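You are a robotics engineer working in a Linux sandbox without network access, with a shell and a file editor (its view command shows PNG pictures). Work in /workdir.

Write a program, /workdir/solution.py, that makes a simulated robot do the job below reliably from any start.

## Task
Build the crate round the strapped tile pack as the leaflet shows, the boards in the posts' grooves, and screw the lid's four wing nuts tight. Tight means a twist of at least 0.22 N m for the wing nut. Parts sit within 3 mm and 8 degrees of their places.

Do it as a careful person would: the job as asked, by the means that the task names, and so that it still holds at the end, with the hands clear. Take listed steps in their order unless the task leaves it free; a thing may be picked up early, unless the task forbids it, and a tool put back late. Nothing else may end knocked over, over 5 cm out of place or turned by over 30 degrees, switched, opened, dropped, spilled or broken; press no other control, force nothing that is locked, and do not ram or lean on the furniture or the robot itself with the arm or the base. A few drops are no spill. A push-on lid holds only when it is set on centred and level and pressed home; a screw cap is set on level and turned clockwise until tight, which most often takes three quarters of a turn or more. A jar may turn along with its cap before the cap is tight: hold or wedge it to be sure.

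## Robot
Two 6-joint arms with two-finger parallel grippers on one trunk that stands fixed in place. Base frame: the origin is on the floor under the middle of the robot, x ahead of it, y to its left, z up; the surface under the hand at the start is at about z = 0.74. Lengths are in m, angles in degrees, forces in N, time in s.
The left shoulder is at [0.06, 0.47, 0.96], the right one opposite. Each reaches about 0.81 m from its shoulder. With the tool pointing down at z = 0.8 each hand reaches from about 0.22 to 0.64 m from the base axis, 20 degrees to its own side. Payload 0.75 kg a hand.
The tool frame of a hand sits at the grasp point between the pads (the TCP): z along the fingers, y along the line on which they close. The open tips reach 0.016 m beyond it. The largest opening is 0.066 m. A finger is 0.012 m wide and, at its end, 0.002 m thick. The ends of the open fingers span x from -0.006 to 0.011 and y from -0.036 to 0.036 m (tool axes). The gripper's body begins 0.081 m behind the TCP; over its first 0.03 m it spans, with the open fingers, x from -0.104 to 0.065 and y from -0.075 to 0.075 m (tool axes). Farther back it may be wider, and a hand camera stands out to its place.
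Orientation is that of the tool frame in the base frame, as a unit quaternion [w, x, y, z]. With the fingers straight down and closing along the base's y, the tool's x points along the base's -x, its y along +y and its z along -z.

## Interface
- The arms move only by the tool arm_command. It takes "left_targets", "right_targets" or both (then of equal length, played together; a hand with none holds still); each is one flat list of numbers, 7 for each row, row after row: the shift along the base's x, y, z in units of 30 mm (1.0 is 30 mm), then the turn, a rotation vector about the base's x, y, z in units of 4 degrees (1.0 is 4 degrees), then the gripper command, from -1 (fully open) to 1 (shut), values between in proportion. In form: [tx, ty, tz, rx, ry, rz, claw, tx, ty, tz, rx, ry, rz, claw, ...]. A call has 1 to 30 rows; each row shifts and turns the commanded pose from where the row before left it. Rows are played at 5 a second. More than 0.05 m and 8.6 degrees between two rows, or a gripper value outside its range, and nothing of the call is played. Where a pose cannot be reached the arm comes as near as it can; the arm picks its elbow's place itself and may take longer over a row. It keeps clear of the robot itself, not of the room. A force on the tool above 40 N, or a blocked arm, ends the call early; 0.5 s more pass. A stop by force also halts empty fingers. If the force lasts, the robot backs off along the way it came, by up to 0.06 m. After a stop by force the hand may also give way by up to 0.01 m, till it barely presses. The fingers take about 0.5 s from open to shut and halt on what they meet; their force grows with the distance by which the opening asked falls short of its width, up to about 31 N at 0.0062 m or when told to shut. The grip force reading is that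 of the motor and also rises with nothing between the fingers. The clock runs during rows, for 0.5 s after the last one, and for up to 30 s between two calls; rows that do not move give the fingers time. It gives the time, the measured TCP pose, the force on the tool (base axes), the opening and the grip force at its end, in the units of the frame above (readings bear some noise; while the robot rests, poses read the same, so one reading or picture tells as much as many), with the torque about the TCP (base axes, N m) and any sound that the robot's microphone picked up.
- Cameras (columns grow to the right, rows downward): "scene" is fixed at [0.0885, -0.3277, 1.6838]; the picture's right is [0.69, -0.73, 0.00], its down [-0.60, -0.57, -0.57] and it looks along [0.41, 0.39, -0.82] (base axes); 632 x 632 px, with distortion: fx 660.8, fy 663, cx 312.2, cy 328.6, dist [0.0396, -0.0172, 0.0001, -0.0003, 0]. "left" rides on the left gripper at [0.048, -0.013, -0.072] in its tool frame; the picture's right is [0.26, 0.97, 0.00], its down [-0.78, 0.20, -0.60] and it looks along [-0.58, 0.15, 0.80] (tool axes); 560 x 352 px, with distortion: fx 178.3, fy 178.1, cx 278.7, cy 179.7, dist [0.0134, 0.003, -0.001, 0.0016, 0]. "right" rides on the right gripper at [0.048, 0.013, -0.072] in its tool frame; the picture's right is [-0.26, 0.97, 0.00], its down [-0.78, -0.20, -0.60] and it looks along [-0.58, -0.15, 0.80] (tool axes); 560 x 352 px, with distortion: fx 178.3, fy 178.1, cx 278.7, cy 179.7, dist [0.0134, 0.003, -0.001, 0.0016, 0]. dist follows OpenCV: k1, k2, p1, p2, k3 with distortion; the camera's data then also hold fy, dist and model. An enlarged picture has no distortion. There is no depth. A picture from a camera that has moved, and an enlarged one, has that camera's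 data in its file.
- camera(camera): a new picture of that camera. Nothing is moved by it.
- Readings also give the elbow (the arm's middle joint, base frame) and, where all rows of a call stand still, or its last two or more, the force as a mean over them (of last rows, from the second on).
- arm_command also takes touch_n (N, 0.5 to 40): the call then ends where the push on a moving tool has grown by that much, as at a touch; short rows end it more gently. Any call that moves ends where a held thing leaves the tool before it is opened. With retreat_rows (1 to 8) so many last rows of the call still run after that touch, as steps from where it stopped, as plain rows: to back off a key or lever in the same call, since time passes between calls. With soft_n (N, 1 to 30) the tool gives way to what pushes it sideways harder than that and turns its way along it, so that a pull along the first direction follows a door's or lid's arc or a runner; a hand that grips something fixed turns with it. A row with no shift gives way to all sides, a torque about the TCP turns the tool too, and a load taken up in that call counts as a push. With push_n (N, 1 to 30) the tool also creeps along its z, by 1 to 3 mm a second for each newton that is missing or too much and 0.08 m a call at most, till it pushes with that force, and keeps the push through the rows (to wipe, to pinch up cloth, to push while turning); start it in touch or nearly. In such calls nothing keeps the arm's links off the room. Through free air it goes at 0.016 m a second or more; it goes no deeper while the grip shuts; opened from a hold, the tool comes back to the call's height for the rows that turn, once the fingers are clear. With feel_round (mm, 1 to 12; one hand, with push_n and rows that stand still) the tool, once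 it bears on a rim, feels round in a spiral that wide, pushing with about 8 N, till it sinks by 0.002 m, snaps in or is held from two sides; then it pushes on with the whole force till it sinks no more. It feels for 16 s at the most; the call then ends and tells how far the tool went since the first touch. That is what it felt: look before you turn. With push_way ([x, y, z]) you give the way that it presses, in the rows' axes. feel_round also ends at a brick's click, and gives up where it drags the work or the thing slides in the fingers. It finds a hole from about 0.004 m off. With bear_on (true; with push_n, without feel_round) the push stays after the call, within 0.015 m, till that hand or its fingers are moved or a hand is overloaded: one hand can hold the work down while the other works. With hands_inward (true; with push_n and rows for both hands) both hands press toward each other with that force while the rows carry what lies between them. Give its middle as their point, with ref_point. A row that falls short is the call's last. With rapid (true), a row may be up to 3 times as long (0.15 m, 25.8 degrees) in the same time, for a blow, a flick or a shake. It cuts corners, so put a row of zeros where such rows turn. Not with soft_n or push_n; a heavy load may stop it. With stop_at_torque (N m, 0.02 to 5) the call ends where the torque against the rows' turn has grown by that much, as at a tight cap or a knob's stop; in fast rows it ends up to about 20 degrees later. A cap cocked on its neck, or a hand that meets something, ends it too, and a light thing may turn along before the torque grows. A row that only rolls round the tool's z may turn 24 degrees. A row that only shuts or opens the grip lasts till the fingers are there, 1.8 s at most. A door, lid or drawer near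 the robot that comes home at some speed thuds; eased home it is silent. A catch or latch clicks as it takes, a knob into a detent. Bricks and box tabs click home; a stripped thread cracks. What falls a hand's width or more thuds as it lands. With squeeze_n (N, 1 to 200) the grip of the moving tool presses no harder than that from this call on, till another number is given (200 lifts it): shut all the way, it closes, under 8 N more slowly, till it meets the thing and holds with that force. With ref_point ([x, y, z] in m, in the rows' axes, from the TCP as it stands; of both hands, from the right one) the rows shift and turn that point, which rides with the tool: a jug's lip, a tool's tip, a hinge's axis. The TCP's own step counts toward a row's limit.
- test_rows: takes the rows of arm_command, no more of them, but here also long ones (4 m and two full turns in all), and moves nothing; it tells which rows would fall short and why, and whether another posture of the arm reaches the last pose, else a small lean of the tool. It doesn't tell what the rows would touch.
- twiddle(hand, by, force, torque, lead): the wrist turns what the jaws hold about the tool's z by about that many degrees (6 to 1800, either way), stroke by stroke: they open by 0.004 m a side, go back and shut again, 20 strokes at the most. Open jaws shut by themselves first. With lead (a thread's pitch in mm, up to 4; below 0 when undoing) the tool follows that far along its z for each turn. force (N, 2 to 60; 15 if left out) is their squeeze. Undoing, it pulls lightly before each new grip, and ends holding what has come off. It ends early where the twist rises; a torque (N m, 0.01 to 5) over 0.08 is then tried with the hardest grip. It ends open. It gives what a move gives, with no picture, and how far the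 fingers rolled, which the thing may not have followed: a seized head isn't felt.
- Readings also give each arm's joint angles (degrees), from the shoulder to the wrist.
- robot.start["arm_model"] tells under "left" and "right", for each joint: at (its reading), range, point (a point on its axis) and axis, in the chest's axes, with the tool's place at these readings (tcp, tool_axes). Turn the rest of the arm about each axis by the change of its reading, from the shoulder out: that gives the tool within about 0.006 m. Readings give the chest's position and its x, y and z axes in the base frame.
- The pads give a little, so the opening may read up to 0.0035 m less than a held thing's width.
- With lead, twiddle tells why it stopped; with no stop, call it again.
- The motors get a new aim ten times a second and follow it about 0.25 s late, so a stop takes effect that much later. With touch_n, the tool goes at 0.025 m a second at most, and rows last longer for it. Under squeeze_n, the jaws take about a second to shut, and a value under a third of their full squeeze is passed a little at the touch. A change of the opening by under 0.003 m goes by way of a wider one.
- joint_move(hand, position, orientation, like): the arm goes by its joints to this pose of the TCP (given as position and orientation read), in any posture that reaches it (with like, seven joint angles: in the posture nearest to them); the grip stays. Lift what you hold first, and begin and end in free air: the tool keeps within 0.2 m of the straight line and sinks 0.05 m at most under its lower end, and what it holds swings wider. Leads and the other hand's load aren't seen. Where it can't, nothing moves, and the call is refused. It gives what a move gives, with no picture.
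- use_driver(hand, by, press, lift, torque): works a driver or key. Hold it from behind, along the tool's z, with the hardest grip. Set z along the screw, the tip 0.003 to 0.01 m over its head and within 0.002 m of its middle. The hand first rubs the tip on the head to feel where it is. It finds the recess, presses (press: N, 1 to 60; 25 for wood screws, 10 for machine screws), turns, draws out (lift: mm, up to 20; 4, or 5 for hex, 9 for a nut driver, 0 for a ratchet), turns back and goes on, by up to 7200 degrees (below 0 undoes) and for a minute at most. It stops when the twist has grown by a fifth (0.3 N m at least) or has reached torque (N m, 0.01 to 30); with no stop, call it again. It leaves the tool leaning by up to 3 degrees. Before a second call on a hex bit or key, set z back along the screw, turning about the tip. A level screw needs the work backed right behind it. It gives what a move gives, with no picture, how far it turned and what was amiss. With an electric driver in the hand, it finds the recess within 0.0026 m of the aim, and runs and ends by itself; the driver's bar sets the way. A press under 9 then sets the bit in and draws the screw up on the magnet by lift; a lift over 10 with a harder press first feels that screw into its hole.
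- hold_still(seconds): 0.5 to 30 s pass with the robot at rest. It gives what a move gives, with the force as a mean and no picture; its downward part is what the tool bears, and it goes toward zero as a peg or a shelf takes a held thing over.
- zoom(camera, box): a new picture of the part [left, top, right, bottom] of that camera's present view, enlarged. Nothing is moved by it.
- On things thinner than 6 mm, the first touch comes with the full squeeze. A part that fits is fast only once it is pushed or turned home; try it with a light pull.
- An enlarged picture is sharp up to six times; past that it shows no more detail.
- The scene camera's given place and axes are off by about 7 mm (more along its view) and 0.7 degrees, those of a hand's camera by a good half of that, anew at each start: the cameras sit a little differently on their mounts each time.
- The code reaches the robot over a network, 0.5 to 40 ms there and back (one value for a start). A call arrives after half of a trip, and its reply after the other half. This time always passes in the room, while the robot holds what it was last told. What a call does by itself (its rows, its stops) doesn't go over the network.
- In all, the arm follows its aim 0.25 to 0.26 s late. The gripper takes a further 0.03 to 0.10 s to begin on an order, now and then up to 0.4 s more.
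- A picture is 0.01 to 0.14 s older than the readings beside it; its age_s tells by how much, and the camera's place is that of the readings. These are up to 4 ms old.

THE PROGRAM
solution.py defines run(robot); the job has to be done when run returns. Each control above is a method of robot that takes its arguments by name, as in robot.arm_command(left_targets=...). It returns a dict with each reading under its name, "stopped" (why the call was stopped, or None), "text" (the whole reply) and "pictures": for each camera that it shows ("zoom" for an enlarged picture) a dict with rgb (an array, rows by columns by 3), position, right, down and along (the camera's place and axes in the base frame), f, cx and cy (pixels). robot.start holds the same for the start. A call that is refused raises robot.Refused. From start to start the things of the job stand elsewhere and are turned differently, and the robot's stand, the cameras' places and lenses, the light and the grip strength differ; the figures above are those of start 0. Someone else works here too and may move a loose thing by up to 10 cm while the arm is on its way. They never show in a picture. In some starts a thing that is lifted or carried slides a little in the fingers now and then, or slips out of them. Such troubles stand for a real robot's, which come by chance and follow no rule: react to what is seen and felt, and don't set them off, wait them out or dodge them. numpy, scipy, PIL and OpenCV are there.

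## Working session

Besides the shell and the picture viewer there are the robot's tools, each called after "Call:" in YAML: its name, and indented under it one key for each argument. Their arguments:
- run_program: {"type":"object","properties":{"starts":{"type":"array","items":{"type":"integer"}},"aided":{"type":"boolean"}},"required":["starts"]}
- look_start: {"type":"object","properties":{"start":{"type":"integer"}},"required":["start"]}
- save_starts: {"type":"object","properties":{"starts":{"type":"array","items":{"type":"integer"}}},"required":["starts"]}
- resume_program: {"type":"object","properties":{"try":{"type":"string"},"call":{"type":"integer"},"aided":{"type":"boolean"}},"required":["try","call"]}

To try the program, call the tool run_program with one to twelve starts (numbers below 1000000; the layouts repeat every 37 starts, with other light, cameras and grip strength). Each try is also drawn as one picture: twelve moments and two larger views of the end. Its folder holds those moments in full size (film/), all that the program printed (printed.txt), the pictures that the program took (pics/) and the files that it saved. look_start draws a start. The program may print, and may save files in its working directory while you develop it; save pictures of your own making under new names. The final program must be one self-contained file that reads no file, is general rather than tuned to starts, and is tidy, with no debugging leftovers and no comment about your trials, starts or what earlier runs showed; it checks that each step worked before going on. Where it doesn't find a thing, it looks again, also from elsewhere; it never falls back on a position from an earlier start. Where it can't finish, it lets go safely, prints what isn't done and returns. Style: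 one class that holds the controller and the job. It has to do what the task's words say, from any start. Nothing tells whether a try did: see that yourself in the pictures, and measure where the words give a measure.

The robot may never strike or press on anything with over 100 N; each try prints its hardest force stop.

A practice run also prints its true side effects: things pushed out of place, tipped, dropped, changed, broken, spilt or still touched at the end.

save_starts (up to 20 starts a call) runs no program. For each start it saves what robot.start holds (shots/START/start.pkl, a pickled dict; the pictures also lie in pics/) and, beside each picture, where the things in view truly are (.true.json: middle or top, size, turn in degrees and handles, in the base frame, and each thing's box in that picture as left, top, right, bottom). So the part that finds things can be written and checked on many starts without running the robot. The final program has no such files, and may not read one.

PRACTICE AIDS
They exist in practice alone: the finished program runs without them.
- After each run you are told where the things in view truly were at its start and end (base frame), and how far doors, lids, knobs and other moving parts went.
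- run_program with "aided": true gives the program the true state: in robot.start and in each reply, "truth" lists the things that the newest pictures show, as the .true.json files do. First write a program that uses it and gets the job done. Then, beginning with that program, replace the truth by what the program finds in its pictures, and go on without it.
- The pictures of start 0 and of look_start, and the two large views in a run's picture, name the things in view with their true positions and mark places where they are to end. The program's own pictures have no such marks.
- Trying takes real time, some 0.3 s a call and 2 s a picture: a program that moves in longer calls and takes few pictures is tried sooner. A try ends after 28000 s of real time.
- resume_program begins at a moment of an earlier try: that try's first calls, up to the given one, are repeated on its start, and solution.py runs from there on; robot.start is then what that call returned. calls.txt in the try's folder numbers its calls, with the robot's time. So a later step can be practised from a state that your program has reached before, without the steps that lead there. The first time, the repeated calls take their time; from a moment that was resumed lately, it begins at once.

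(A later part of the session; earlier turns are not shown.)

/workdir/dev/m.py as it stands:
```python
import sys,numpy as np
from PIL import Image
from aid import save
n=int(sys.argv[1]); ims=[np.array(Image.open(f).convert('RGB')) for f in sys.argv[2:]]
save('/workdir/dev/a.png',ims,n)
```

View /workdir/runs/043_start1/film.png

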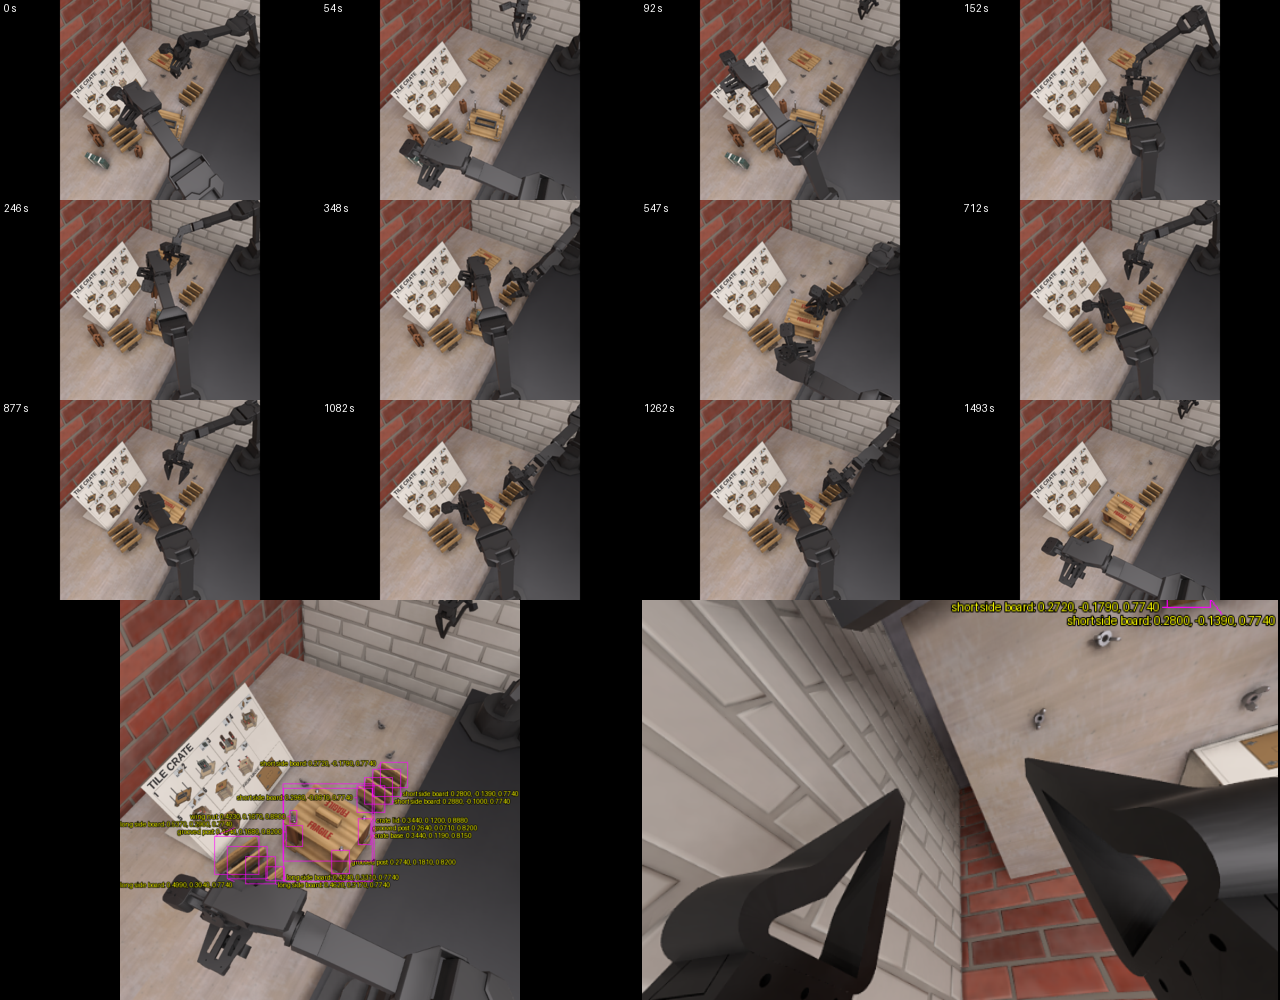

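```bash
cd /workdir/runs; for s in 11 13; do echo == $s; grep -E "stroke|tight|seated|TROUBLE|PLAN nut|RELAY nut|stopped" 043_start$s/log.txt | awk '$1>380' | sed 's/; the commanded pose is now the measured one//g; s/stopped in row//g' | cut -c1-130; done
```

```text
== 11
427 563s seated [-0.7  0.9  0.4][ 0.1  0.1 -0. ] 0.68
427 563s PLAN nut right tilt 0 [ 75.  55. 140.] from [ 506.7 -397.4] short 0 cost 2.5
468 635s stroke [-1.  -1.4 20.6] q5 145 twist 0.07 gap 26.0 
473 645s stroke [-0.3 -0.4 17.8] q5 144 twist 0.04 gap 26.0 
478 656s stroke [-0.5 -1.6 20. ] q5 145 twist 0.05 gap 25.8 
483 666s stroke [-0.7 -1.6 17.7] q5 144 twist 0.07 gap 26.1 
488 676s stroke [-0.3 -1.8 18.2] q5 144 twist 0.07 gap 26.2 
493 686s stroke [-0.3 -1.5 20.2] q5 144 twist 0.04 gap 26.5 
498 696s stroke [ 0.4 -1.7 19.6] q5 145 twist 0.08 gap 25.7 
503 707s stroke [-0.6 -1.  19.2] q5 145 twist 0.07 gap 25.8 
508 717s stroke [-0.1 -0.7 18.8] q5 145 twist 0.09 gap 25.7 
513 726s stroke [-0.4 -2.2 17.8] q5 144 twist 0.11 gap 26.4 
518 735s stopped  7 (right hand): the torque grew by the amount asked
518 735s stroke [-1.   0.7 20.8] q5 4 twist -0.04 gap 25.8  7 (right hand): the torque grew by the amount asked
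520 736s stroke [-1.2 -0.8 21. ] q5 6 twist 0.02 gap 25.8 
521 737s stroke [-1.1 -0.7 21. ] q5 9 twist 0.05 gap 25.8 
522 738s stroke [-0.6 -0.9 21.1] q5 12 twist 0.05 gap 25.8 
523 739s stroke [-0.1 -1.  21.5] q5 15 twist 0.03 gap 25.8 
524 740s stroke [-1.  -1.1 22.2] q5 18 twist 0.02 gap 25.9 
525 741s stroke [-1.  -0.3 22.2] q5 21 twist 0.14 gap 26.4 
526 742s stroke [-1.5 -0.7 22. ] q5 23 twist 0.40 gap 26.9 
526 742s tight 0.40260205802159355 0.06896570361010268
533 746s seated [ 0.1 -1.1  0.4][  0.4   0.4 -36.4] 0.35
533 746s PLAN nut right tilt 0 [ 75. -55. 140.] from [ 412.  -466.8] short 0 cost 2.5
574 809s stroke [-1.  -1.1 21.1] q5 145 twist 0.02 gap 26.0 
579 818s stroke [-0.9 -1.4 21.1] q5 144 twist 0.09 gap 26.0 
584 829s stroke [-0.6 -0.8 21.3] q5 144 twist -0.01 gap 26.2 
589 839s stroke [-2.4 -0.8 21. ] q5 145 twist 0.12 gap 26.0 
594 849s stroke [-0.8 -1.7 19.9] q5 145 twist 0.09 gap 26.4 
599 859s stroke [-1.  -1.9 20.6] q5 145 twist 0.08 gap 25.8 
604 870s stroke [-1.1 -1.3 21.3] q5 144 twist 0.11 gap 25.6 
609 880s stroke [-0.3 -0.8 21.2] q5 144 twist 0.05 gap 25.8 
614 890s stroke [-0.3 -1.6 21.4] q5 145 twist 0.05 gap 26.1 
619 901s stroke [-0.4 -1.5 20.8] q5 145 twist 0.00 gap 25.9 
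624 910s stopped  7 (right hand): the torque grew by the amount asked
624 910s stroke [ 0.2  0.1 22.7] q5 11 twist 0.01 gap 26.0  7 (right hand): the torque grew by the amount asked
626 911s stroke [ 0.   0.3 22.8] q5 13 twist 0.05 gap 26.0 
627 912s stroke [ 0.4 -0.2 23. ] q5 16 twist 0.23 gap 26.3 
628 913s stroke [ 0.5 -0.1 23. ] q5 17 twist 0.53 gap 27.4 
628 913s tight 0.5306111184886242 0.06557251534009402
635 917s seated [0.2 0.9 0.3][  0.3   0.5 145.1] 0.42
635 917s RELAY nut right tilt 30 [ 660.7 -207.5] [509. -25.] cost 8.5
655 953s RELAY nut left tilt 30 [509.  -24.8] [334. 225.] cost 5.1
666 972s TROUBLE the nut has slid in the fingers ['<lambda>', 'fill_seat', 'within_grasp', 'relay', 'pick', 'insist_on_grip']
675 982s RELAY nut left tilt 30 [537.  -27.8] [334. 225.] cost 5.6
687 997s TROUBLE the nut has slid in the fingers ['<lambda>', 'fill_seat', 'within_grasp', 'relay', 'pick', 'insist_on_grip']
696 1007s RELAY nut left tilt 30 [535.3 -25.2] [334. 225.] cost 5.5
706 1019s TROUBLE the nut has slid in the fingers ['<lambda>', 'fill_seat', 'within_grasp', 'relay', 'pick', 'insist_on_grip']
715 1029s RELAY nut left tilt 30 [535.7  -0.6] [334. 225.] cost 5.1
724 1039s TROUBLE the nut has slid in the fingers ['<lambda>', 'fill_seat', 'within_grasp', 'relay', 'pick', 'insist_on_grip']
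734 1051s RELAY nut left tilt 30 [535.1  -0.6] [334. 225.] cost 5.1
744 1061s TROUBLE the nut has slid in the fingers ['<lambda>', 'fill_seat', 'within_grasp', 'relay', 'pick', 'insist_on_grip']
754 1077s seated 8 cpu 122
== 13
438 611s seated [0.5 0.2 0. ][-0.2  0.1 -0.4] 0.57
442 622s TROUBLE the lid is not where it was ['<lambda>', 'fill_seat', 'pick', 'grasp', 'refit', 'lose']
502 693s seated [ 0.2  0.1 -1. ][-0.3 -0.2 -0.3] 0.67
502 693s PLAN nut right tilt 0 [ 75. -55. 140.] from [ 273.3 -342.2] short 0 cost 2.5
541 753s stroke [-0.2 -1.6 19.5] q5 144 twist 0.00 gap 26.0 
546 762s stroke [-0.6 -0.3 17.9] q5 145 twist 0.01 gap 25.9 
551 772s stroke [ 0.2 -1.  19.5] q5 144 twist 0.10 gap 26.0 
556 782s stroke [-0.9 -1.1 20.7] q5 144 twist 0.08 gap 26.2 
561 791s stroke [-0.5 -1.  20.6] q5 144 twist 0.04 gap 26.1 
566 801s stroke [-0.5 -0.8 20.8] q5 144 twist 0.04 gap 26.5 
571 810s stroke [-0.6 -0.3 19.3] q5 144 twist 0.03 gap 26.4 
576 820s stroke [-0.9 -1.1 18.3] q5 145 twist 0.03 gap 25.5 
581 830s stroke [-0.2 -1.9 19. ] q5 144 twist 0.04 gap 25.3 
586 839s stroke [-0.5 -2.4 18.5] q5 144 twist 0.05 gap 25.8 
591 847s stopped  6 (right hand): the torque grew by the amount asked
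591 847s stroke [ 0.1 -0.3 20.3] q5 -3 twist 0.01 gap 25.9  6 (right hand): the torque grew by the amount asked
593 849s stroke [-0.1 -0.4 21.9] q5 -1 twist -0.01 gap 25.9 
594 850s stroke [ 0.4 -0.3 22. ] q5 3 twist 0.04 gap 25.9 
595 851s stroke [ 0.4 -0.2 22.1] q5 5 twist 0.25 gap 26.4 
596 852s stroke [-0.  -0.8 22.2] q5 6 twist 0.61 gap 27.0 
596 852s tight 0.6102400318686078 0.03964557149464144
597 853s stopped  3 (right hand): the held thing left the tool
603 856s seated [-1.1  0.4  0.3][  0.1   0.5 149.3] 0.36
603 856s PLAN nut right tilt 0 [-75. -55. 140.] from [ 308.5 -449.7] short 0 cost 2.5
645 913s stroke [-0.8 -1.1 21.1] q5 144 twist 0.06 gap 25.8 
650 923s stroke [-0.6 -0.9 20.8] q5 144 twist 0.09 gap 26.0 
655 933s stroke [-0.4 -0.2 22. ] q5 144 twist 0.00 gap 26.1 
660 942s stroke [-0.5 -1.  20.7] q5 144 twist 0.07 gap 26.3 
665 952s stroke [-0.8 -0.4 20.9] q5 144 twist 0.02 gap 26.1 
670 962s stroke [-0.4 -1.9 20.8] q5 145 twist 0.10 gap 25.4 
675 971s stroke [-1.1 -0.4 20.5] q5 144 twist 0.00 gap 25.5 
680 981s stroke [-0.2 -2.7 20.5] q5 144 twist 0.11 gap 26.0 
685 991s stroke [-0.7 -1.9 20.8] q5 144 twist 0.07 gap 26.0 
690 1000s stroke [-0.1 -1.4 21.2] q5 144 twist 0.10 gap 26.2 
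695 1008s stopped  7 (right hand): the torque grew by the amount asked
695 1008s stroke [-0.2  1.2 21.6] q5 7 twist -0.05 gap 26.1  7 (right hand): the torque grew by the amount asked
697 1010s stroke [-0.9 -1.8 22.1] q5 9 twist 0.08 gap 26.1 
698 1011s stroke [-0.8 -1.6 22.3] q5 12 twist 0.05 gap 26.1 
699 1012s stroke [-0.1 -1.9 22.2] q5 15 twist 0.06 gap 26.2 
700 1013s stroke [-0.1 -1.8 22.3] q5 17 twist 0.39 gap 26.7 
700 1013s tight 0.3910866756496896 0.07043850759881112
707 1017s TROUBLE the crate is not where it was ['<lambda>', 'fill_seat', 'tighten', 'sits', 'measure', 'lose']
722 1049s stopped  9 (right hand): the torque grew by the amount asked
722 1049s stroke [-0.6 -0.6 21.6] q5 23 twist -0.05 gap 26.0  9 (right hand): the torque grew by the amount asked
724 1050s stroke [-0.5 -0.5 21.8] q5 24 twist 0.06 gap 26.1 
725 1051s stroke [-0.6 -0.4 21.8] q5 27 twist 0.08 gap 26.1 
726 1052s stroke [-1.  -0.5 22. ] q5 30 twist 0.05 gap 26.3 
727 1054s stroke [-0.6 -0.3 22.3] q5 33 twist 0.07 gap 27.1 
728 1055s stroke [-1.1 -0.8 22.3] q5 36 twist 0.27 gap 27.2 
729 1056s stroke [-1.7 -0.7 22.2] q5 39 twist 0.27 gap 27.7 
730 1057s stroke [-2.5 -0.7 22.4] q5 42 twist 0.21 gap 27.7 
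731 1058s stroke [-3.3 -0.4 22.4] q5 45 twist 0.23 gap 28.2 
732 1059s stroke [-3.8 -0.4 22.4] q5 48 twist 0.25 gap 28.3 
733 1060s stroke [-4.7  0.1 22.3] q5 51 twist 0.25 gap 27.9 
734 1061s stroke [-5.7  0.  22.6] q5 54 twist 0.14 gap 27.4 
735 1062s stroke [-6.1  0.4 22.6] q5 57 twist 0.26 gap 26.7 
741 1072s stroke [-8.9  2.8 21. ] q5 144 twist 0.04 gap 25.5 
747 1084s stroke [-1.8 -0.2 21.7] q5 144 twist 0.04 gap 25.7 
753 1095s stroke [-1.1 -0.3 20.9] q5 145 twist 0.04 gap 25.6 
758 1104s stroke [-1.7 -0.2 21. ] q5 144 twist 0.02 gap 25.7 
763 1114s stroke [-1.4  0.6 20.3] q5 145 twist 0.10 gap 25.7 
768 1124s stroke [-1.6  0.1 21.6] q5 144 twist -0.00 gap 25.7 
773 1134s stroke [-2.5 -0.  19.7] q5 144 twist 0.05 gap 26.1 
778 1143s stroke [-1.9 -1.6 19.8] q5 144 twist 0.10 gap 25.9 
783 1152s stroke [-1.3 -1.4 20.5] q5 145 twist 0.04 gap 26.2 
785 1156s stopped  11 (right hand): the arm was blocked (hand on something outside)
792 1174s stopped  22 (right hand): the torque grew by the amount asked
792 1174s stroke [ 0.1  1.  16.5] q5 90 twist -0.03 gap 26.2  22 (right hand): the torque grew by the amount asked
794 1176s stroke [ 0.8 -0.  17.1] q5 93 twist -0.01 gap 25.9 
795 1177s stroke [ 1.  -0.4 17.3] q5 96 twist 0.03 gap 26.0 
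796 1178s stroke [ 1.2 -1.  17.5] q5 99 twist 0.06 gap 26.0 
797 1178s stroke [ 1.1 -1.4 18.7] q5 101 twist 0.12 gap 26.4 
798 1179s stroke [ 1.9 -1.9 18.7] q5 104 twist 0.08 gap 26.5 
799 1180s stroke [ 2.8 -2.3 18.8] q5 107 twist 0.12 gap 26.5 
800 1181s stroke [ 3.3 -2.8 18.7] q5 110 twist 0.11 gap 26.6 
801 1182s stroke [ 3.4 -3.1 18.7] q5 113 twist 0.11 gap 26.5 
802 1183s stroke [ 3.5 -3.1 18.8] q5 116 twist 0.10 gap 25.9 
803 1184s stroke [ 3.  -2.7 18.9] q5 120 twist 0.04 gap 26.1 
804 1185s stroke [ 2.4 -2.3 18.9] q5 122 twist 0.09 gap 26.1 
805 1186s stroke [ 0.5 -1.2 20.4] q5 126 twist 0.08 gap 26.1 
808 1193s stopped  3 (right hand): the arm was blocked (hand on something outside)
813 1202s stroke [-1.1  0.1 22.3] q5 145 twist 0.03 gap 26.2 
823 1217s stopped  4 (right hand): the torque grew by the amount asked
823 1217s stroke [ 5.1  5.8 25.1] q5 -34 twist -0.07 gap 26.2  4 (right hand): the torque grew by the amount asked
825 1218s stroke [ 3.9  1.9 25.5] q5 -33 twist 0.14 gap 26.9 
826 1220s stroke [ 3.8  1.8 25.6] q5 -29 twist 0.20 gap 26.9 
827 1220s stroke [ 3.7  1.8 25.7] q5 -27 twist 0.13 gap 26.9 
828 1221s stroke [ 3.8  1.8 25.9] q5 -23 twist 0.18 gap 26.7 
829 1222s stroke [ 3.9  1.6 26.1] q5 -20 twist 0.13 gap 26.7 
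830 1223s stroke [ 4.1  1.8 26.1] q5 -17 twist 0.08 gap 26.7 
831 1224s stroke [ 4.1  1.9 26.2] q5 -15 twist 0.10 gap 26.7 
832 1225s stroke [ 4.3  1.9 26.4] q5 -11 twist 0.12 gap 26.6 
833 1226s stroke [ 4.4  1.9 26.5] q5 -8 twist 0.13 gap 26.6 
834 1227s stroke [ 4.3  2.  26.5] q5 -5 twist 0.13 gap 26.5 
835 1228s stroke [ 4.4  2.  26.5] q5 -2 twist 0.12 gap 26.5 
836 1229s stroke [ 4.5  1.9 26.5] q5 1 twist 0.12 gap 26.5 
844 1240s stopped  8 (right hand): the torque grew by the amount asked
844 1240s stroke [-0.4  1.2 19.4] q5 10 twist -0.04 gap 26.7  8 (right hand): the torque grew by the amount asked
846 1242s stroke [-0.8 -1.4 19.8] q5 12 twist 0.09 gap 26.7 
847 1242s stroke [-1.1 -1.2 20. ] q5 15 twist 0.09 gap 26.6 
848 1244s stroke [-0.4 -1.1 20.2] q5 19 twist 0.06 gap 25.6 
849 1245s stroke [-0.7 -1.  20.3] q5 21 twist 0.08 gap 25.7 
850 1246s stroke [-1.1 -0.8 20.4] q5 24 twist 0.11 gap 26.2 
851 1247s stroke [-0.7 -0.6 20.5] q5 26 twist 0.24 gap 26.4 
852 1248s stroke [-0.1 -0.5 20.5] q5 29 twist 0.35 gap 27.4 
853 1249s stroke [-0.8 -0.6 20.6] q5 31 twist 0.57 gap 28.0 
853 1249s tight 0.5680599809537293 0.03893023438794291
860 1253s seated [ 0.6 -3.7  0.9][ -0.9   0.1 134.4] 0.13
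860 1253s TROUBLE the nut is not down on the lid ['<lambda>', 'fill_seat', 'tighten']
868 1266s stopped  9 (right hand): the torque grew by the amount asked
868 1266s stroke [-0.3 -0.4 20.4] q5 29 twist -0.03 gap 25.8  9 (right hand): the torque grew by the amount asked
870 1267s stroke [ 0.6 -0.5 20.6] q5 31 twist 0.03 gap 25.8 
871 1268s stroke [ 0.4 -0.4 20.7] q5 34 twist 0.11 gap 25.8 
872 1269s stroke [-0.8  0.3 20.4] q5 38 twist -0.00 gap 25.9 
873 1270s stroke [-1.1  0.4 20.4] q5 40 twist 0.28 gap 26.0 
874 1271s stroke [-1.2 -0.  20.5] q5 41 twist 0.59 gap 26.9 
874 1271s tight 0.5874260781327293 0.08
875 1272s stopped  3 (right hand): the held thing left the tool
881 1275s TROUBLE the crate is not where it was ['<lambda>', 'fill_seat', 'tighten', 'sits', 'measure', 'lose']
890 1292s stopped  10 (right hand): the torque grew by the amount asked
890 1292s stroke [-0.5 -0.  24.3] q5 46 twist 0.00 gap 25.7  10 (right hand): the torque grew by the amount asked
892 1293s stroke [ 0.6  0.7 23.6] q5 48 twist 0.05 gap 25.7 
893 1294s stroke [ 1.   0.4 23.6] q5 51 twist 0.04 gap 25.7 
894 1295s stroke [ 1.1  0.3 23.6] q5 54 twist 0.07 gap 25.7 
895 1296s stroke [ 0.4  0.5 23.6] q5 57 twist 0.05 gap 25.7 
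896 1297s stroke [ 0.1  0.4 23.7] q5 59 twist 0.26 gap 26.0 
897 1298s stroke [ 0.1 -0.  23.7] q5 61 twist 0.56 gap 26.8 
897 1298s tight 0.5591859463993183 0.08
904 1302s TROUBLE the crate is not where it was ['<lambda>', 'fill_seat', 'tighten', 'sits', 'measure', 'lose']
917 1328s stopped  2 (right hand): the torque grew by the amount asked
917 1328s stroke [-0.   0.4 23.1] q5 -69 twist -0.72 gap 36.1  2 (right hand): the torque grew by the amount asked
919 1330s stroke [-0.1  0.4 23.2] q5 -70 twist 0.09 gap 36.1 
920 1330s stroke [-0.8  0.9 23.2] q5 -67 twist 0.21 gap 35.5 
921 1331s stroke [-1.4  1.4 23.1] q5 -64 twist 0.22 gap 35.6 
922 1332s stroke [-2.   1.7 23.1] q5 -61 twist 0.09 gap 34.8 
923 1333s stroke [-2.2  2.  23.1] q5 -59 twist 0.48 gap 33.9 
923 1333s tight 0.480226147990514 0.08
930 1337s seated [-1.5  2.5 -1.3][  0.    0.1 -99.9] 0.11
930 1337s TROUBLE the nut is not down on the lid ['<lambda>', 'fill_seat', 'tighten']
933 1350s seated 8 cpu 120
```

```bash
cd /workdir/runs; grep -B1 -E "seated" 043_start1{1,3}/log.txt | grep measure | tail -22 | cut -c1-170; grep -E "^(707|71[0-9]|881|904|442) " 043_start13/log.txt | grep -v over| cut -c1-170; cd 043_start13; python3 ../../dev/m.py 2 dbg/0707_measure.jpg dbg/0860_measure.jpg
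```

```text
043_start11/log.txt-195 232s measure [ 0.1 -0.1  0.3][ 0.2 -0.2  0.2] 0.63/2301 | [0.  0.8 0.1][ 0.   0.  -0.1] 0.56/1222 cam [0. 0. 0.][0. 0. 0.]
043_start11/log.txt-232 286s measure [-0.   0.2  0.5][ 0.1  0.  -0. ] 0.70/1166 | [ 0.1 -0.5  0.9][0.1 0.1 0.2] 0.64/1580 cam [0. 0. 0.][0. 0. 0.]
043_start11/log.txt-270 344s measure [0.4 0.4 0.5][ 0.2 -0.1 -0. ] 0.60/1851 | [0.3 1.  0.6][ 0.2 -0.  -0.6] 0.62/1566 cam [0. 0. 0.][0. 0. 0.]
043_start11/log.txt-310 400s measure [-0.1  0.2  0.6][ 0. -0.  0.] 0.63/3579 | [0.8 0.7 0.4][-0.1 -0.  -0. ] 0.65/796 cam [0. 0. 0.][0. 0. 0.]
043_start11/log.txt-370 496s measure [-0.1  0.1  0.3][-0.1  0.1  0.2] 0.67/1721 | [-0.6  0.3  0.7][-0.   0.  -0.5] 0.59/1616 cam [0. 0. 0.][0. 0. 0.]
043_start11/log.txt-427 563s measure [ 0.4 -0.3  0.1][-0.2 -0.2  0.1] 0.52/1522 | [-1.4  0.5  0.5][-0.1 -0.1 -0.1] 0.68/1409 cam [-0.1  0.6  0.1][ 0.1  0.  -0.3]
043_start11/log.txt-533 746s measure [ 0.6 -0.7  0.4][-0.2 -0.3 -0.1] 0.55/1910 | [ 3.7 -3.3  1. ][ 0.   0.2 -0.2] 0.35/528 cam [0. 0. 0.][0. 0. 0.]
043_start11/log.txt-635 917s measure [ 0.4 -0.7  0.3][-0.3 -0.1  0. ] 0.53/2962 | [ 0.5 -1.7  1. ][ 0.2 -0.2 -0.2] 0.42/542 cam [0. 0. 0.][0. 0. 0.]
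043_start13/log.txt-255 342s measure [-0.2 -0.1  0.8][-0.1  0.   0. ] 0.62/2174 | [-0.2  0.   0.6][ 0.4 -0.   0.1] 0.70/1120 cam [0. 0. 0.][0. 0. 0.]
043_start13/log.txt-295 406s measure [ 0.4 -0.3  0.7][-0.1 -0.1 -0. ] 0.62/1950 | [-0.4 -0.5  0.7][ 0.1  0.  -0. ] 0.65/826 cam [0. 0. 0.][0. 0. 0.]
043_start13/log.txt-332 459s measure [ 0.5 -0.5  0.9][-0.2 -0.3  0. ] 0.63/1995 | [-1.4 -0.5  1.4][-0.4  0.5 -0. ] 0.73/1158 cam [0. 0. 0.][0. 0. 0.]
043_start13/log.txt-380 518s measure [ 0.9 -0.5  1. ][-0.1 -0.4 -0.1] 0.60/2121 | [ 0.9 -0.6  0.8][-0.1 -0.4 -0.4] 0.67/1030 cam [0. 0. 0.][0. 0. 0.]
043_start13/log.txt-438 611s measure [-0.   0.4  0.3][ 0.1  0.1 -0. ] 0.58/2165 | [0.7 0.3 0.1][-0.1 -0.  -0.4] 0.57/1366 cam [0. 0. 0.][0. 0. 0.]
043_start13/log.txt-502 693s measure [-0.5  0.1  1.8][-0.3 -0.2 -0. ] 0.46/2172 | [-0.3  0.7  0.7][-0.1  0.  -0.1] 0.67/1377 cam [-0.7  0.9  1.5][ 0.1 -0.  -0.2]
043_start13/log.txt-603 856s measure [ 0.3 -1.1  0.5][-0.4 -0.1 -0. ] 0.51/1714 | [ 1.8 -2.6  1.4][ 0.4 -0.4 -0.7] 0.36/506 cam [0. 0. 0.][0. 0. 0.]
043_start13/log.txt-860 1253s measure [ 0.9 -1.2  0.3][-0.5 -0.3 -0. ] 0.55/2875 | [ 1.2 -2.7  1.2][0.  0.1 4.2] 0.13/476 cam [0. 0. 0.][0. 0. 0.]
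043_start13/log.txt-930 1337s measure [-0.  -0.4  1. ][-0.1 -0.   0. ] 0.49/1744 | [-0.1 -3.3 -0.1][-0.2  0.2  7.1] 0.11/526 cam [0. 0. 0.][0. 0. 0.]
442 622s refit lid [ 0.6 -0.4  0.3][-0.3  0.1 -0. ] 0.30/0.00/221
442 622s TROUBLE the lid is not where it was ['<lambda>', 'fill_seat', 'pick', 'grasp', 'refit', 'lose']
707 1017s measure [0.4 0.1 0.9][-0.1 -0.1  0. ] 0.17/3002 | [ 0.6 -2.5  0.1][-0.2 -0.2 -1.3] 0.44/484 cam [0. 0. 0.][0. 0. 0.]
707 1017s TROUBLE the crate is not where it was ['<lambda>', 'fill_seat', 'tighten', 'sits', 'measure', 'lose']
713 1031s refit base [ 2.8 -9.7  0.9][-0.3 -0.2 -5.4] 0.45/0.41/1227
881 1275s measure [-0.4 -1.1 -0.3][-0.  -0.4 -0.1] 0.11/2595 | [-0.3 -2.4 -0.9][ 0.1 -0.1 -0.5] 0.40/492 cam [0. 0. 0.][0. 0. 0.]
881 1275s TROUBLE the crate is not where it was ['<lambda>', 'fill_seat', 'tighten', 'sits', 'measure', 'lose']
904 1302s measure [ 1.5 -0.7 -0.2][ 0.3 -0.5 -1.2] 0.08/2206 | [-3.1 -1.4 -0.8][ 0.1 -0.2  0.6] 0.38/302 cam [0. 0. 0.][0. 0. 0.]
904 1302s TROUBLE the crate is not where it was ['<lambda>', 'fill_seat', 'tighten', 'sits', 'measure', 'lose']
```

View /workdir/dev/a.png

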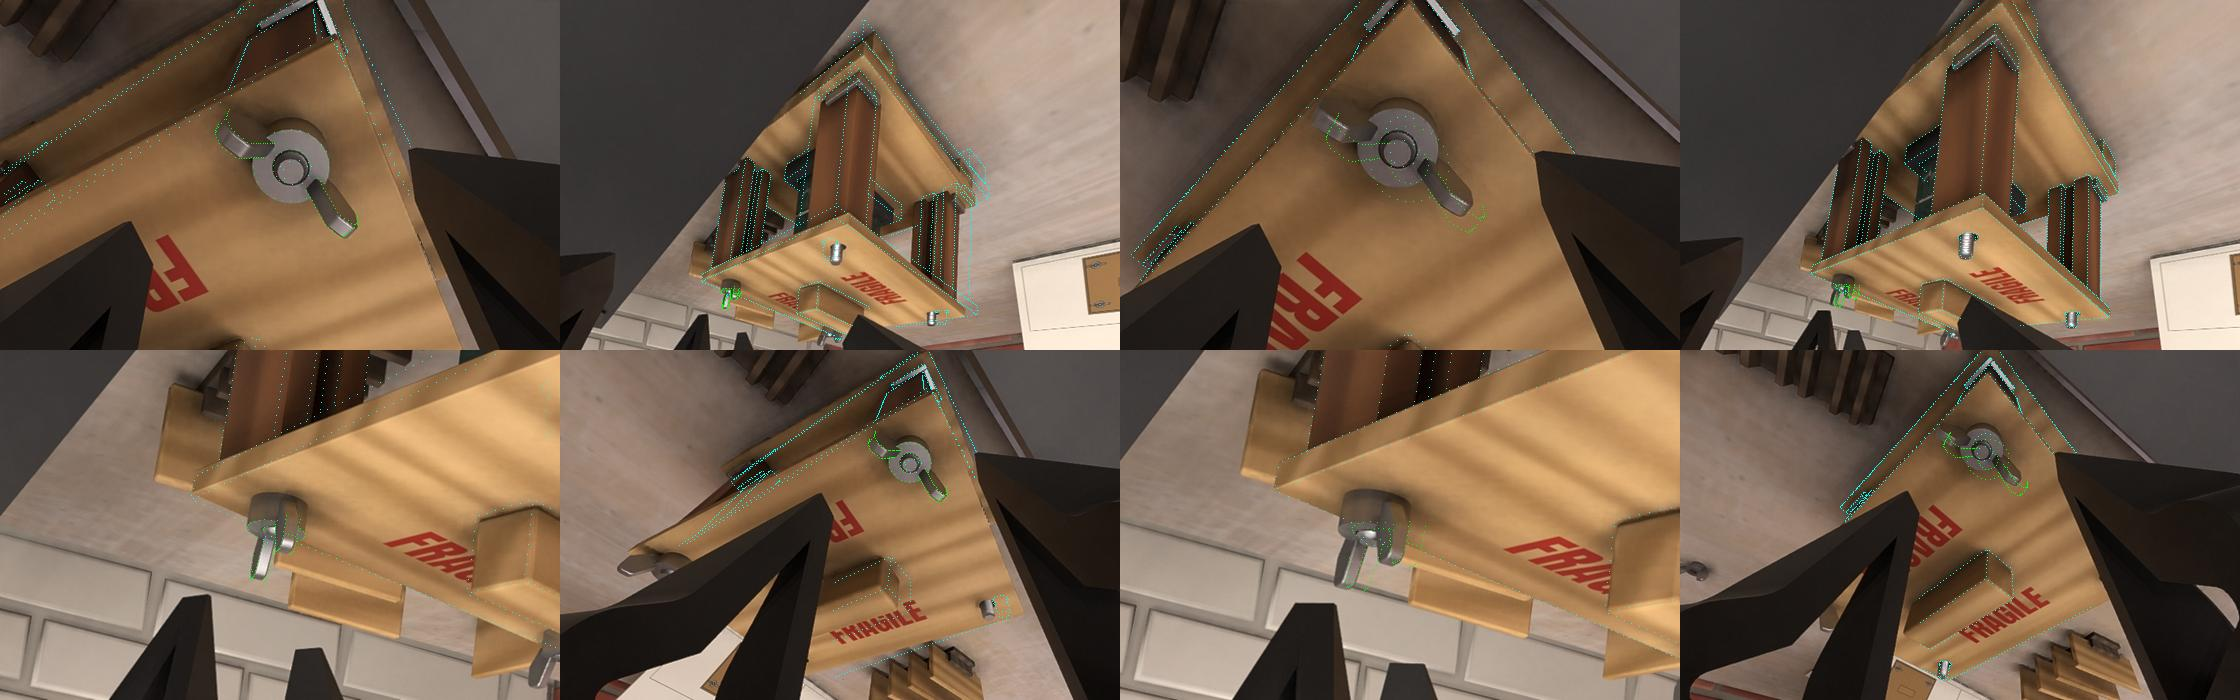

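```bash
cd /workdir/runs; awk '$1>=635 && $1<=690' 043_start11/log.txt | grep -v " over" | cut -c1-170; echo; awk '$1>=585' 043_start26/log.txt | grep -v " over" | cut -c1-170 | head -40; ls 043_start11/dbg | awk '$1>"0635" && $1<"0690"' | tr '\n' ' '; ls 043_start26/dbg | tail -14 | tr '\n' ' '
```

```text
635 917s measure [ 0.4 -0.7  0.3][-0.3 -0.1  0. ] 0.53/2962 | [ 0.5 -1.7  1. ][ 0.2 -0.2 -0.2] 0.42/542 cam [0. 0. 0.][0. 0. 0.]
635 917s seated [0.2 0.9 0.3][  0.3   0.5 145.1] 0.42
635 917s RELAY nut right tilt 30 [ 660.7 -207.5] [509. -25.] cost 8.5
638 928s refit nut [-0.6  0.1  0.5][-0.3 -0.  -1. ] 0.34/0.20/142
642 933s refit nut [0.1 0.7 0.7][-0.  -0.1  0.9] 0.33/0.21/143
643 935s grasp [-1.   0.4 -0.9]
644 936s shut 36.8
646 938s grip right [-0.  -0.5  0.4][-0.4  0.   0. ] 0.49/0.39/114
648 944s grip right [-0.2 -1.2 -0.7][-0.5 -0.  -0. ] 0.50/0.39/114
655 953s refit nut [-0.9 -0.   0.5][-0.4  0.  -0.1] 0.51/0.40/143
655 953s RELAY nut left tilt 30 [509.  -24.8] [334. 225.] cost 5.1
659 964s refit nut [ 0.1 -0.4  0.6][-0.   0.4  0.4] 0.31/0.23/120
662 968s refit nut [0.5 0.2 0.6][-0.2  0.2 -1. ] 0.34/0.25/103
663 970s grasp [-0.8  0.5 -0.4]
664 971s shut 2.6
666 972s grip left [ 2.9 -0.2 -8. ][-0.  -4.7 -0. ] 0.33/0.00/26
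666 972s TROUBLE the nut has slid in the fingers ['<lambda>', 'fill_seat', 'within_grasp', 'relay', 'pick', 'insist_on_grip']
668 974s grip left [ 0.6 -0.2  0.4][ 0.   0.3 -0. ] 0.34/0.00/26
675 982s refit nut [-4.7 -0.4  0.2][-0.2  0.4  1. ] 0.37/0.19/119
675 982s RELAY nut left tilt 30 [537.  -27.8] [334. 225.] cost 5.6
678 986s refit nut [ 0.4 -0.2  0.4][-0.1  0.4  0.2] 0.32/0.20/121
683 993s refit nut [0.5 0.2 0.8][-0.3  0.3 -1.1] 0.36/0.24/104
684 994s grasp [-1.1  0.5 -0.4]
685 995s shut 2.7
687 997s grip left [  0.9  -0.3 -10.7][ 0.  -5.5  0. ] 0.32/0.03/29
687 997s TROUBLE the nut has slid in the fingers ['<lambda>', 'fill_seat', 'within_grasp', 'relay', 'pick', 'insist_on_grip']
689 999s grip left [ 0.7 -0.3  0.8][ 0.   1.3 -0. ] 0.37/0.04/29

585 800s stroke [-0.1 -0.9 23. ] q5 15 twist 0.05 gap 25.8 
586 801s stroke [-0.2 -0.7 23. ] q5 17 twist 0.34 gap 26.1 
587 802s stroke [-1.  -1.5 23. ] q5 19 twist 0.55 gap 26.7 
587 802s tight 0.5517077167495533 0.059456152261756434
594 806s measure [-0.1  0.7  0.3][ 0.2  0.  -0.1] 0.52/1795 | [ 1.6 -3.   0.7][-0.3  0.1 -1.5] 0.38/506 cam [0. 0. 0.][0. 0. 0.]
594 806s seated [0.2 0.7 0.6][ -0.2  -0.  145.4] 0.38
594 806s PLAN nut right tilt 0 [-75.  55. 140.] from [ 451.6 -468. ] short 0 cost 2.5
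597 817s refit nut [-0.   0.2  0.4][ 0.2 -0.   0.6] 0.36/0.24/144
600 821s refit nut [ 0.1 -0.1 -0.1][ 0.2  0.  -0.4] 0.33/0.21/143
601 822s grasp [-0.1  0.1 -0.1]
602 823s shut 37.1
604 825s grip right [-0.2  0.2  0.8][ 1.4 -0.   0. ] 0.47/0.34/115
608 839s grip right [-0.4 -0.5  0.7][-1.1  0.  -0.1] 0.53/0.45/115
611 839s measure [-0.3 -0.   1.2][-0.   0.1  0. ] 0.54/1743 | [-0.4 -0.1  0.1][-0.2  0.  -0. ] 0.48/378 cam [0. 0. 0.][0. 0. 0.]
611 839s align [[-1.2  0.1 17.8]]
616 848s grip right [-0.4  0.  -0. ][-0.2  0.  -0. ] 0.56/0.51/115
619 848s measure [-0.1 -0.2  1.2][-0.1  0.1 -0. ] 0.53/1714 | [-0.4  0.1 -0.2][ 0.2  0.  -0. ] 0.48/382 cam [0. 0. 0.][0. 0. 0.]
619 848s align [[ 0.4 -0.3  4.3]]
621 850s grip right [-0.4  2.8  0.6][12.7  0.   0. ] 0.54/0.32/116
624 850s measure [-0.5  0.5  0.5][ 0.2  0.  -0.1] 0.53/1682 | [-0.4 -0.1 -0. ][-0.7 -0.  -0. ] 0.47/378 cam [0. 0. 0.][0. 0. 0.]
624 850s align [[ 0.7 -0.6 -0.2]]
630 860s grip right [-0.5 -0.1  0.2][-0.2  0.  -0. ] 0.53/0.42/116
633 860s measure [-0.1  0.3  0.4][0.1 0.  0. ] 0.53/1733 | [-0.3  0.2 -0.6][ 0.3  0.  -0. ] 0.50/390 cam [0. 0. 0.][0. 0. 0.]
633 860s align [[-0.3 -0.5  5.3]]
636 871s grip right [-0.5  2.5  1.2][12.7 -0.   0. ] 0.59/0.37/116
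639 871s measure [-0.2  0.5  0.5][0.2 0.1 0. ] 0.53/1709 | [-0.4 -0.2 -0.5][-1.7 -0.   0. ] 0.52/386 cam [0. 0. 0.][0. 0. 0.]
639 871s align [[-0.1 -0.8 -0.1]]
640 874s TROUBLE the nut has slid in the fingers ['<lambda>', 'fill_seat', 'enter', 'insist_on_grip']
641 875s TROUBLE there is no room to put the nut down ['empty_hands']
641 875s TROUBLE there is no room to put the nut down ['empty_hands']
641 875s TROUBLE there is no room to put the nut down ['empty_hands']
641 875s TROUBLE there is no room to put the nut down ['empty_hands']
641 875s TROUBLE there is no room to put the nut down ['empty_hands']
641 875s TROUBLE there is no room to put the nut down ['empty_hands']
641 875s TROUBLE there is no room to put the nut down ['empty_hands']
641 875s TROUBLE there is no room to put the nut down ['empty_hands']
641 875s TROUBLE there is no room to put the nut down ['empty_hands']
641 875s seated 7 cpu 107
0635_measure.jpg 0638_refit.jpg 0642_refit.jpg 0646_grip.jpg 0648_grip.jpg 0655_refit.jpg 0659_refit.jpg 0662_refit.jpg 0666_grip.jpg 0668_grip.jpg 0675_refit.jpg 0678_refit.jpg 0683_refit.jpg 0687_grip.jpg 0689_grip.jpg 0594_measure.jpg 0597_refit.jpg 0600_refit.jpg 0604_grip.jpg 0608_grip.jpg 0611_measure.jpg 0616_grip.jpg 0619_measure.jpg 0621_grip.jpg 0624_measure.jpg 0630_grip.jpg 0633_measure.jpg 0636_grip.jpg 0639_measure.jpg 
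```

```bash
cd /workdir/runs; python3 ../dev/m.py 3 043_start11/dbg/066{2_refit,6_grip,8_grip}.jpg 043_start26/dbg/06{16,21,36}_grip.jpg; cp ../dev/a.png ../dev/b.png; python3 ../dev/m.py 2 043_start26/dbg/06{19,24}_measure.jpg
```

```text
(no output)
```

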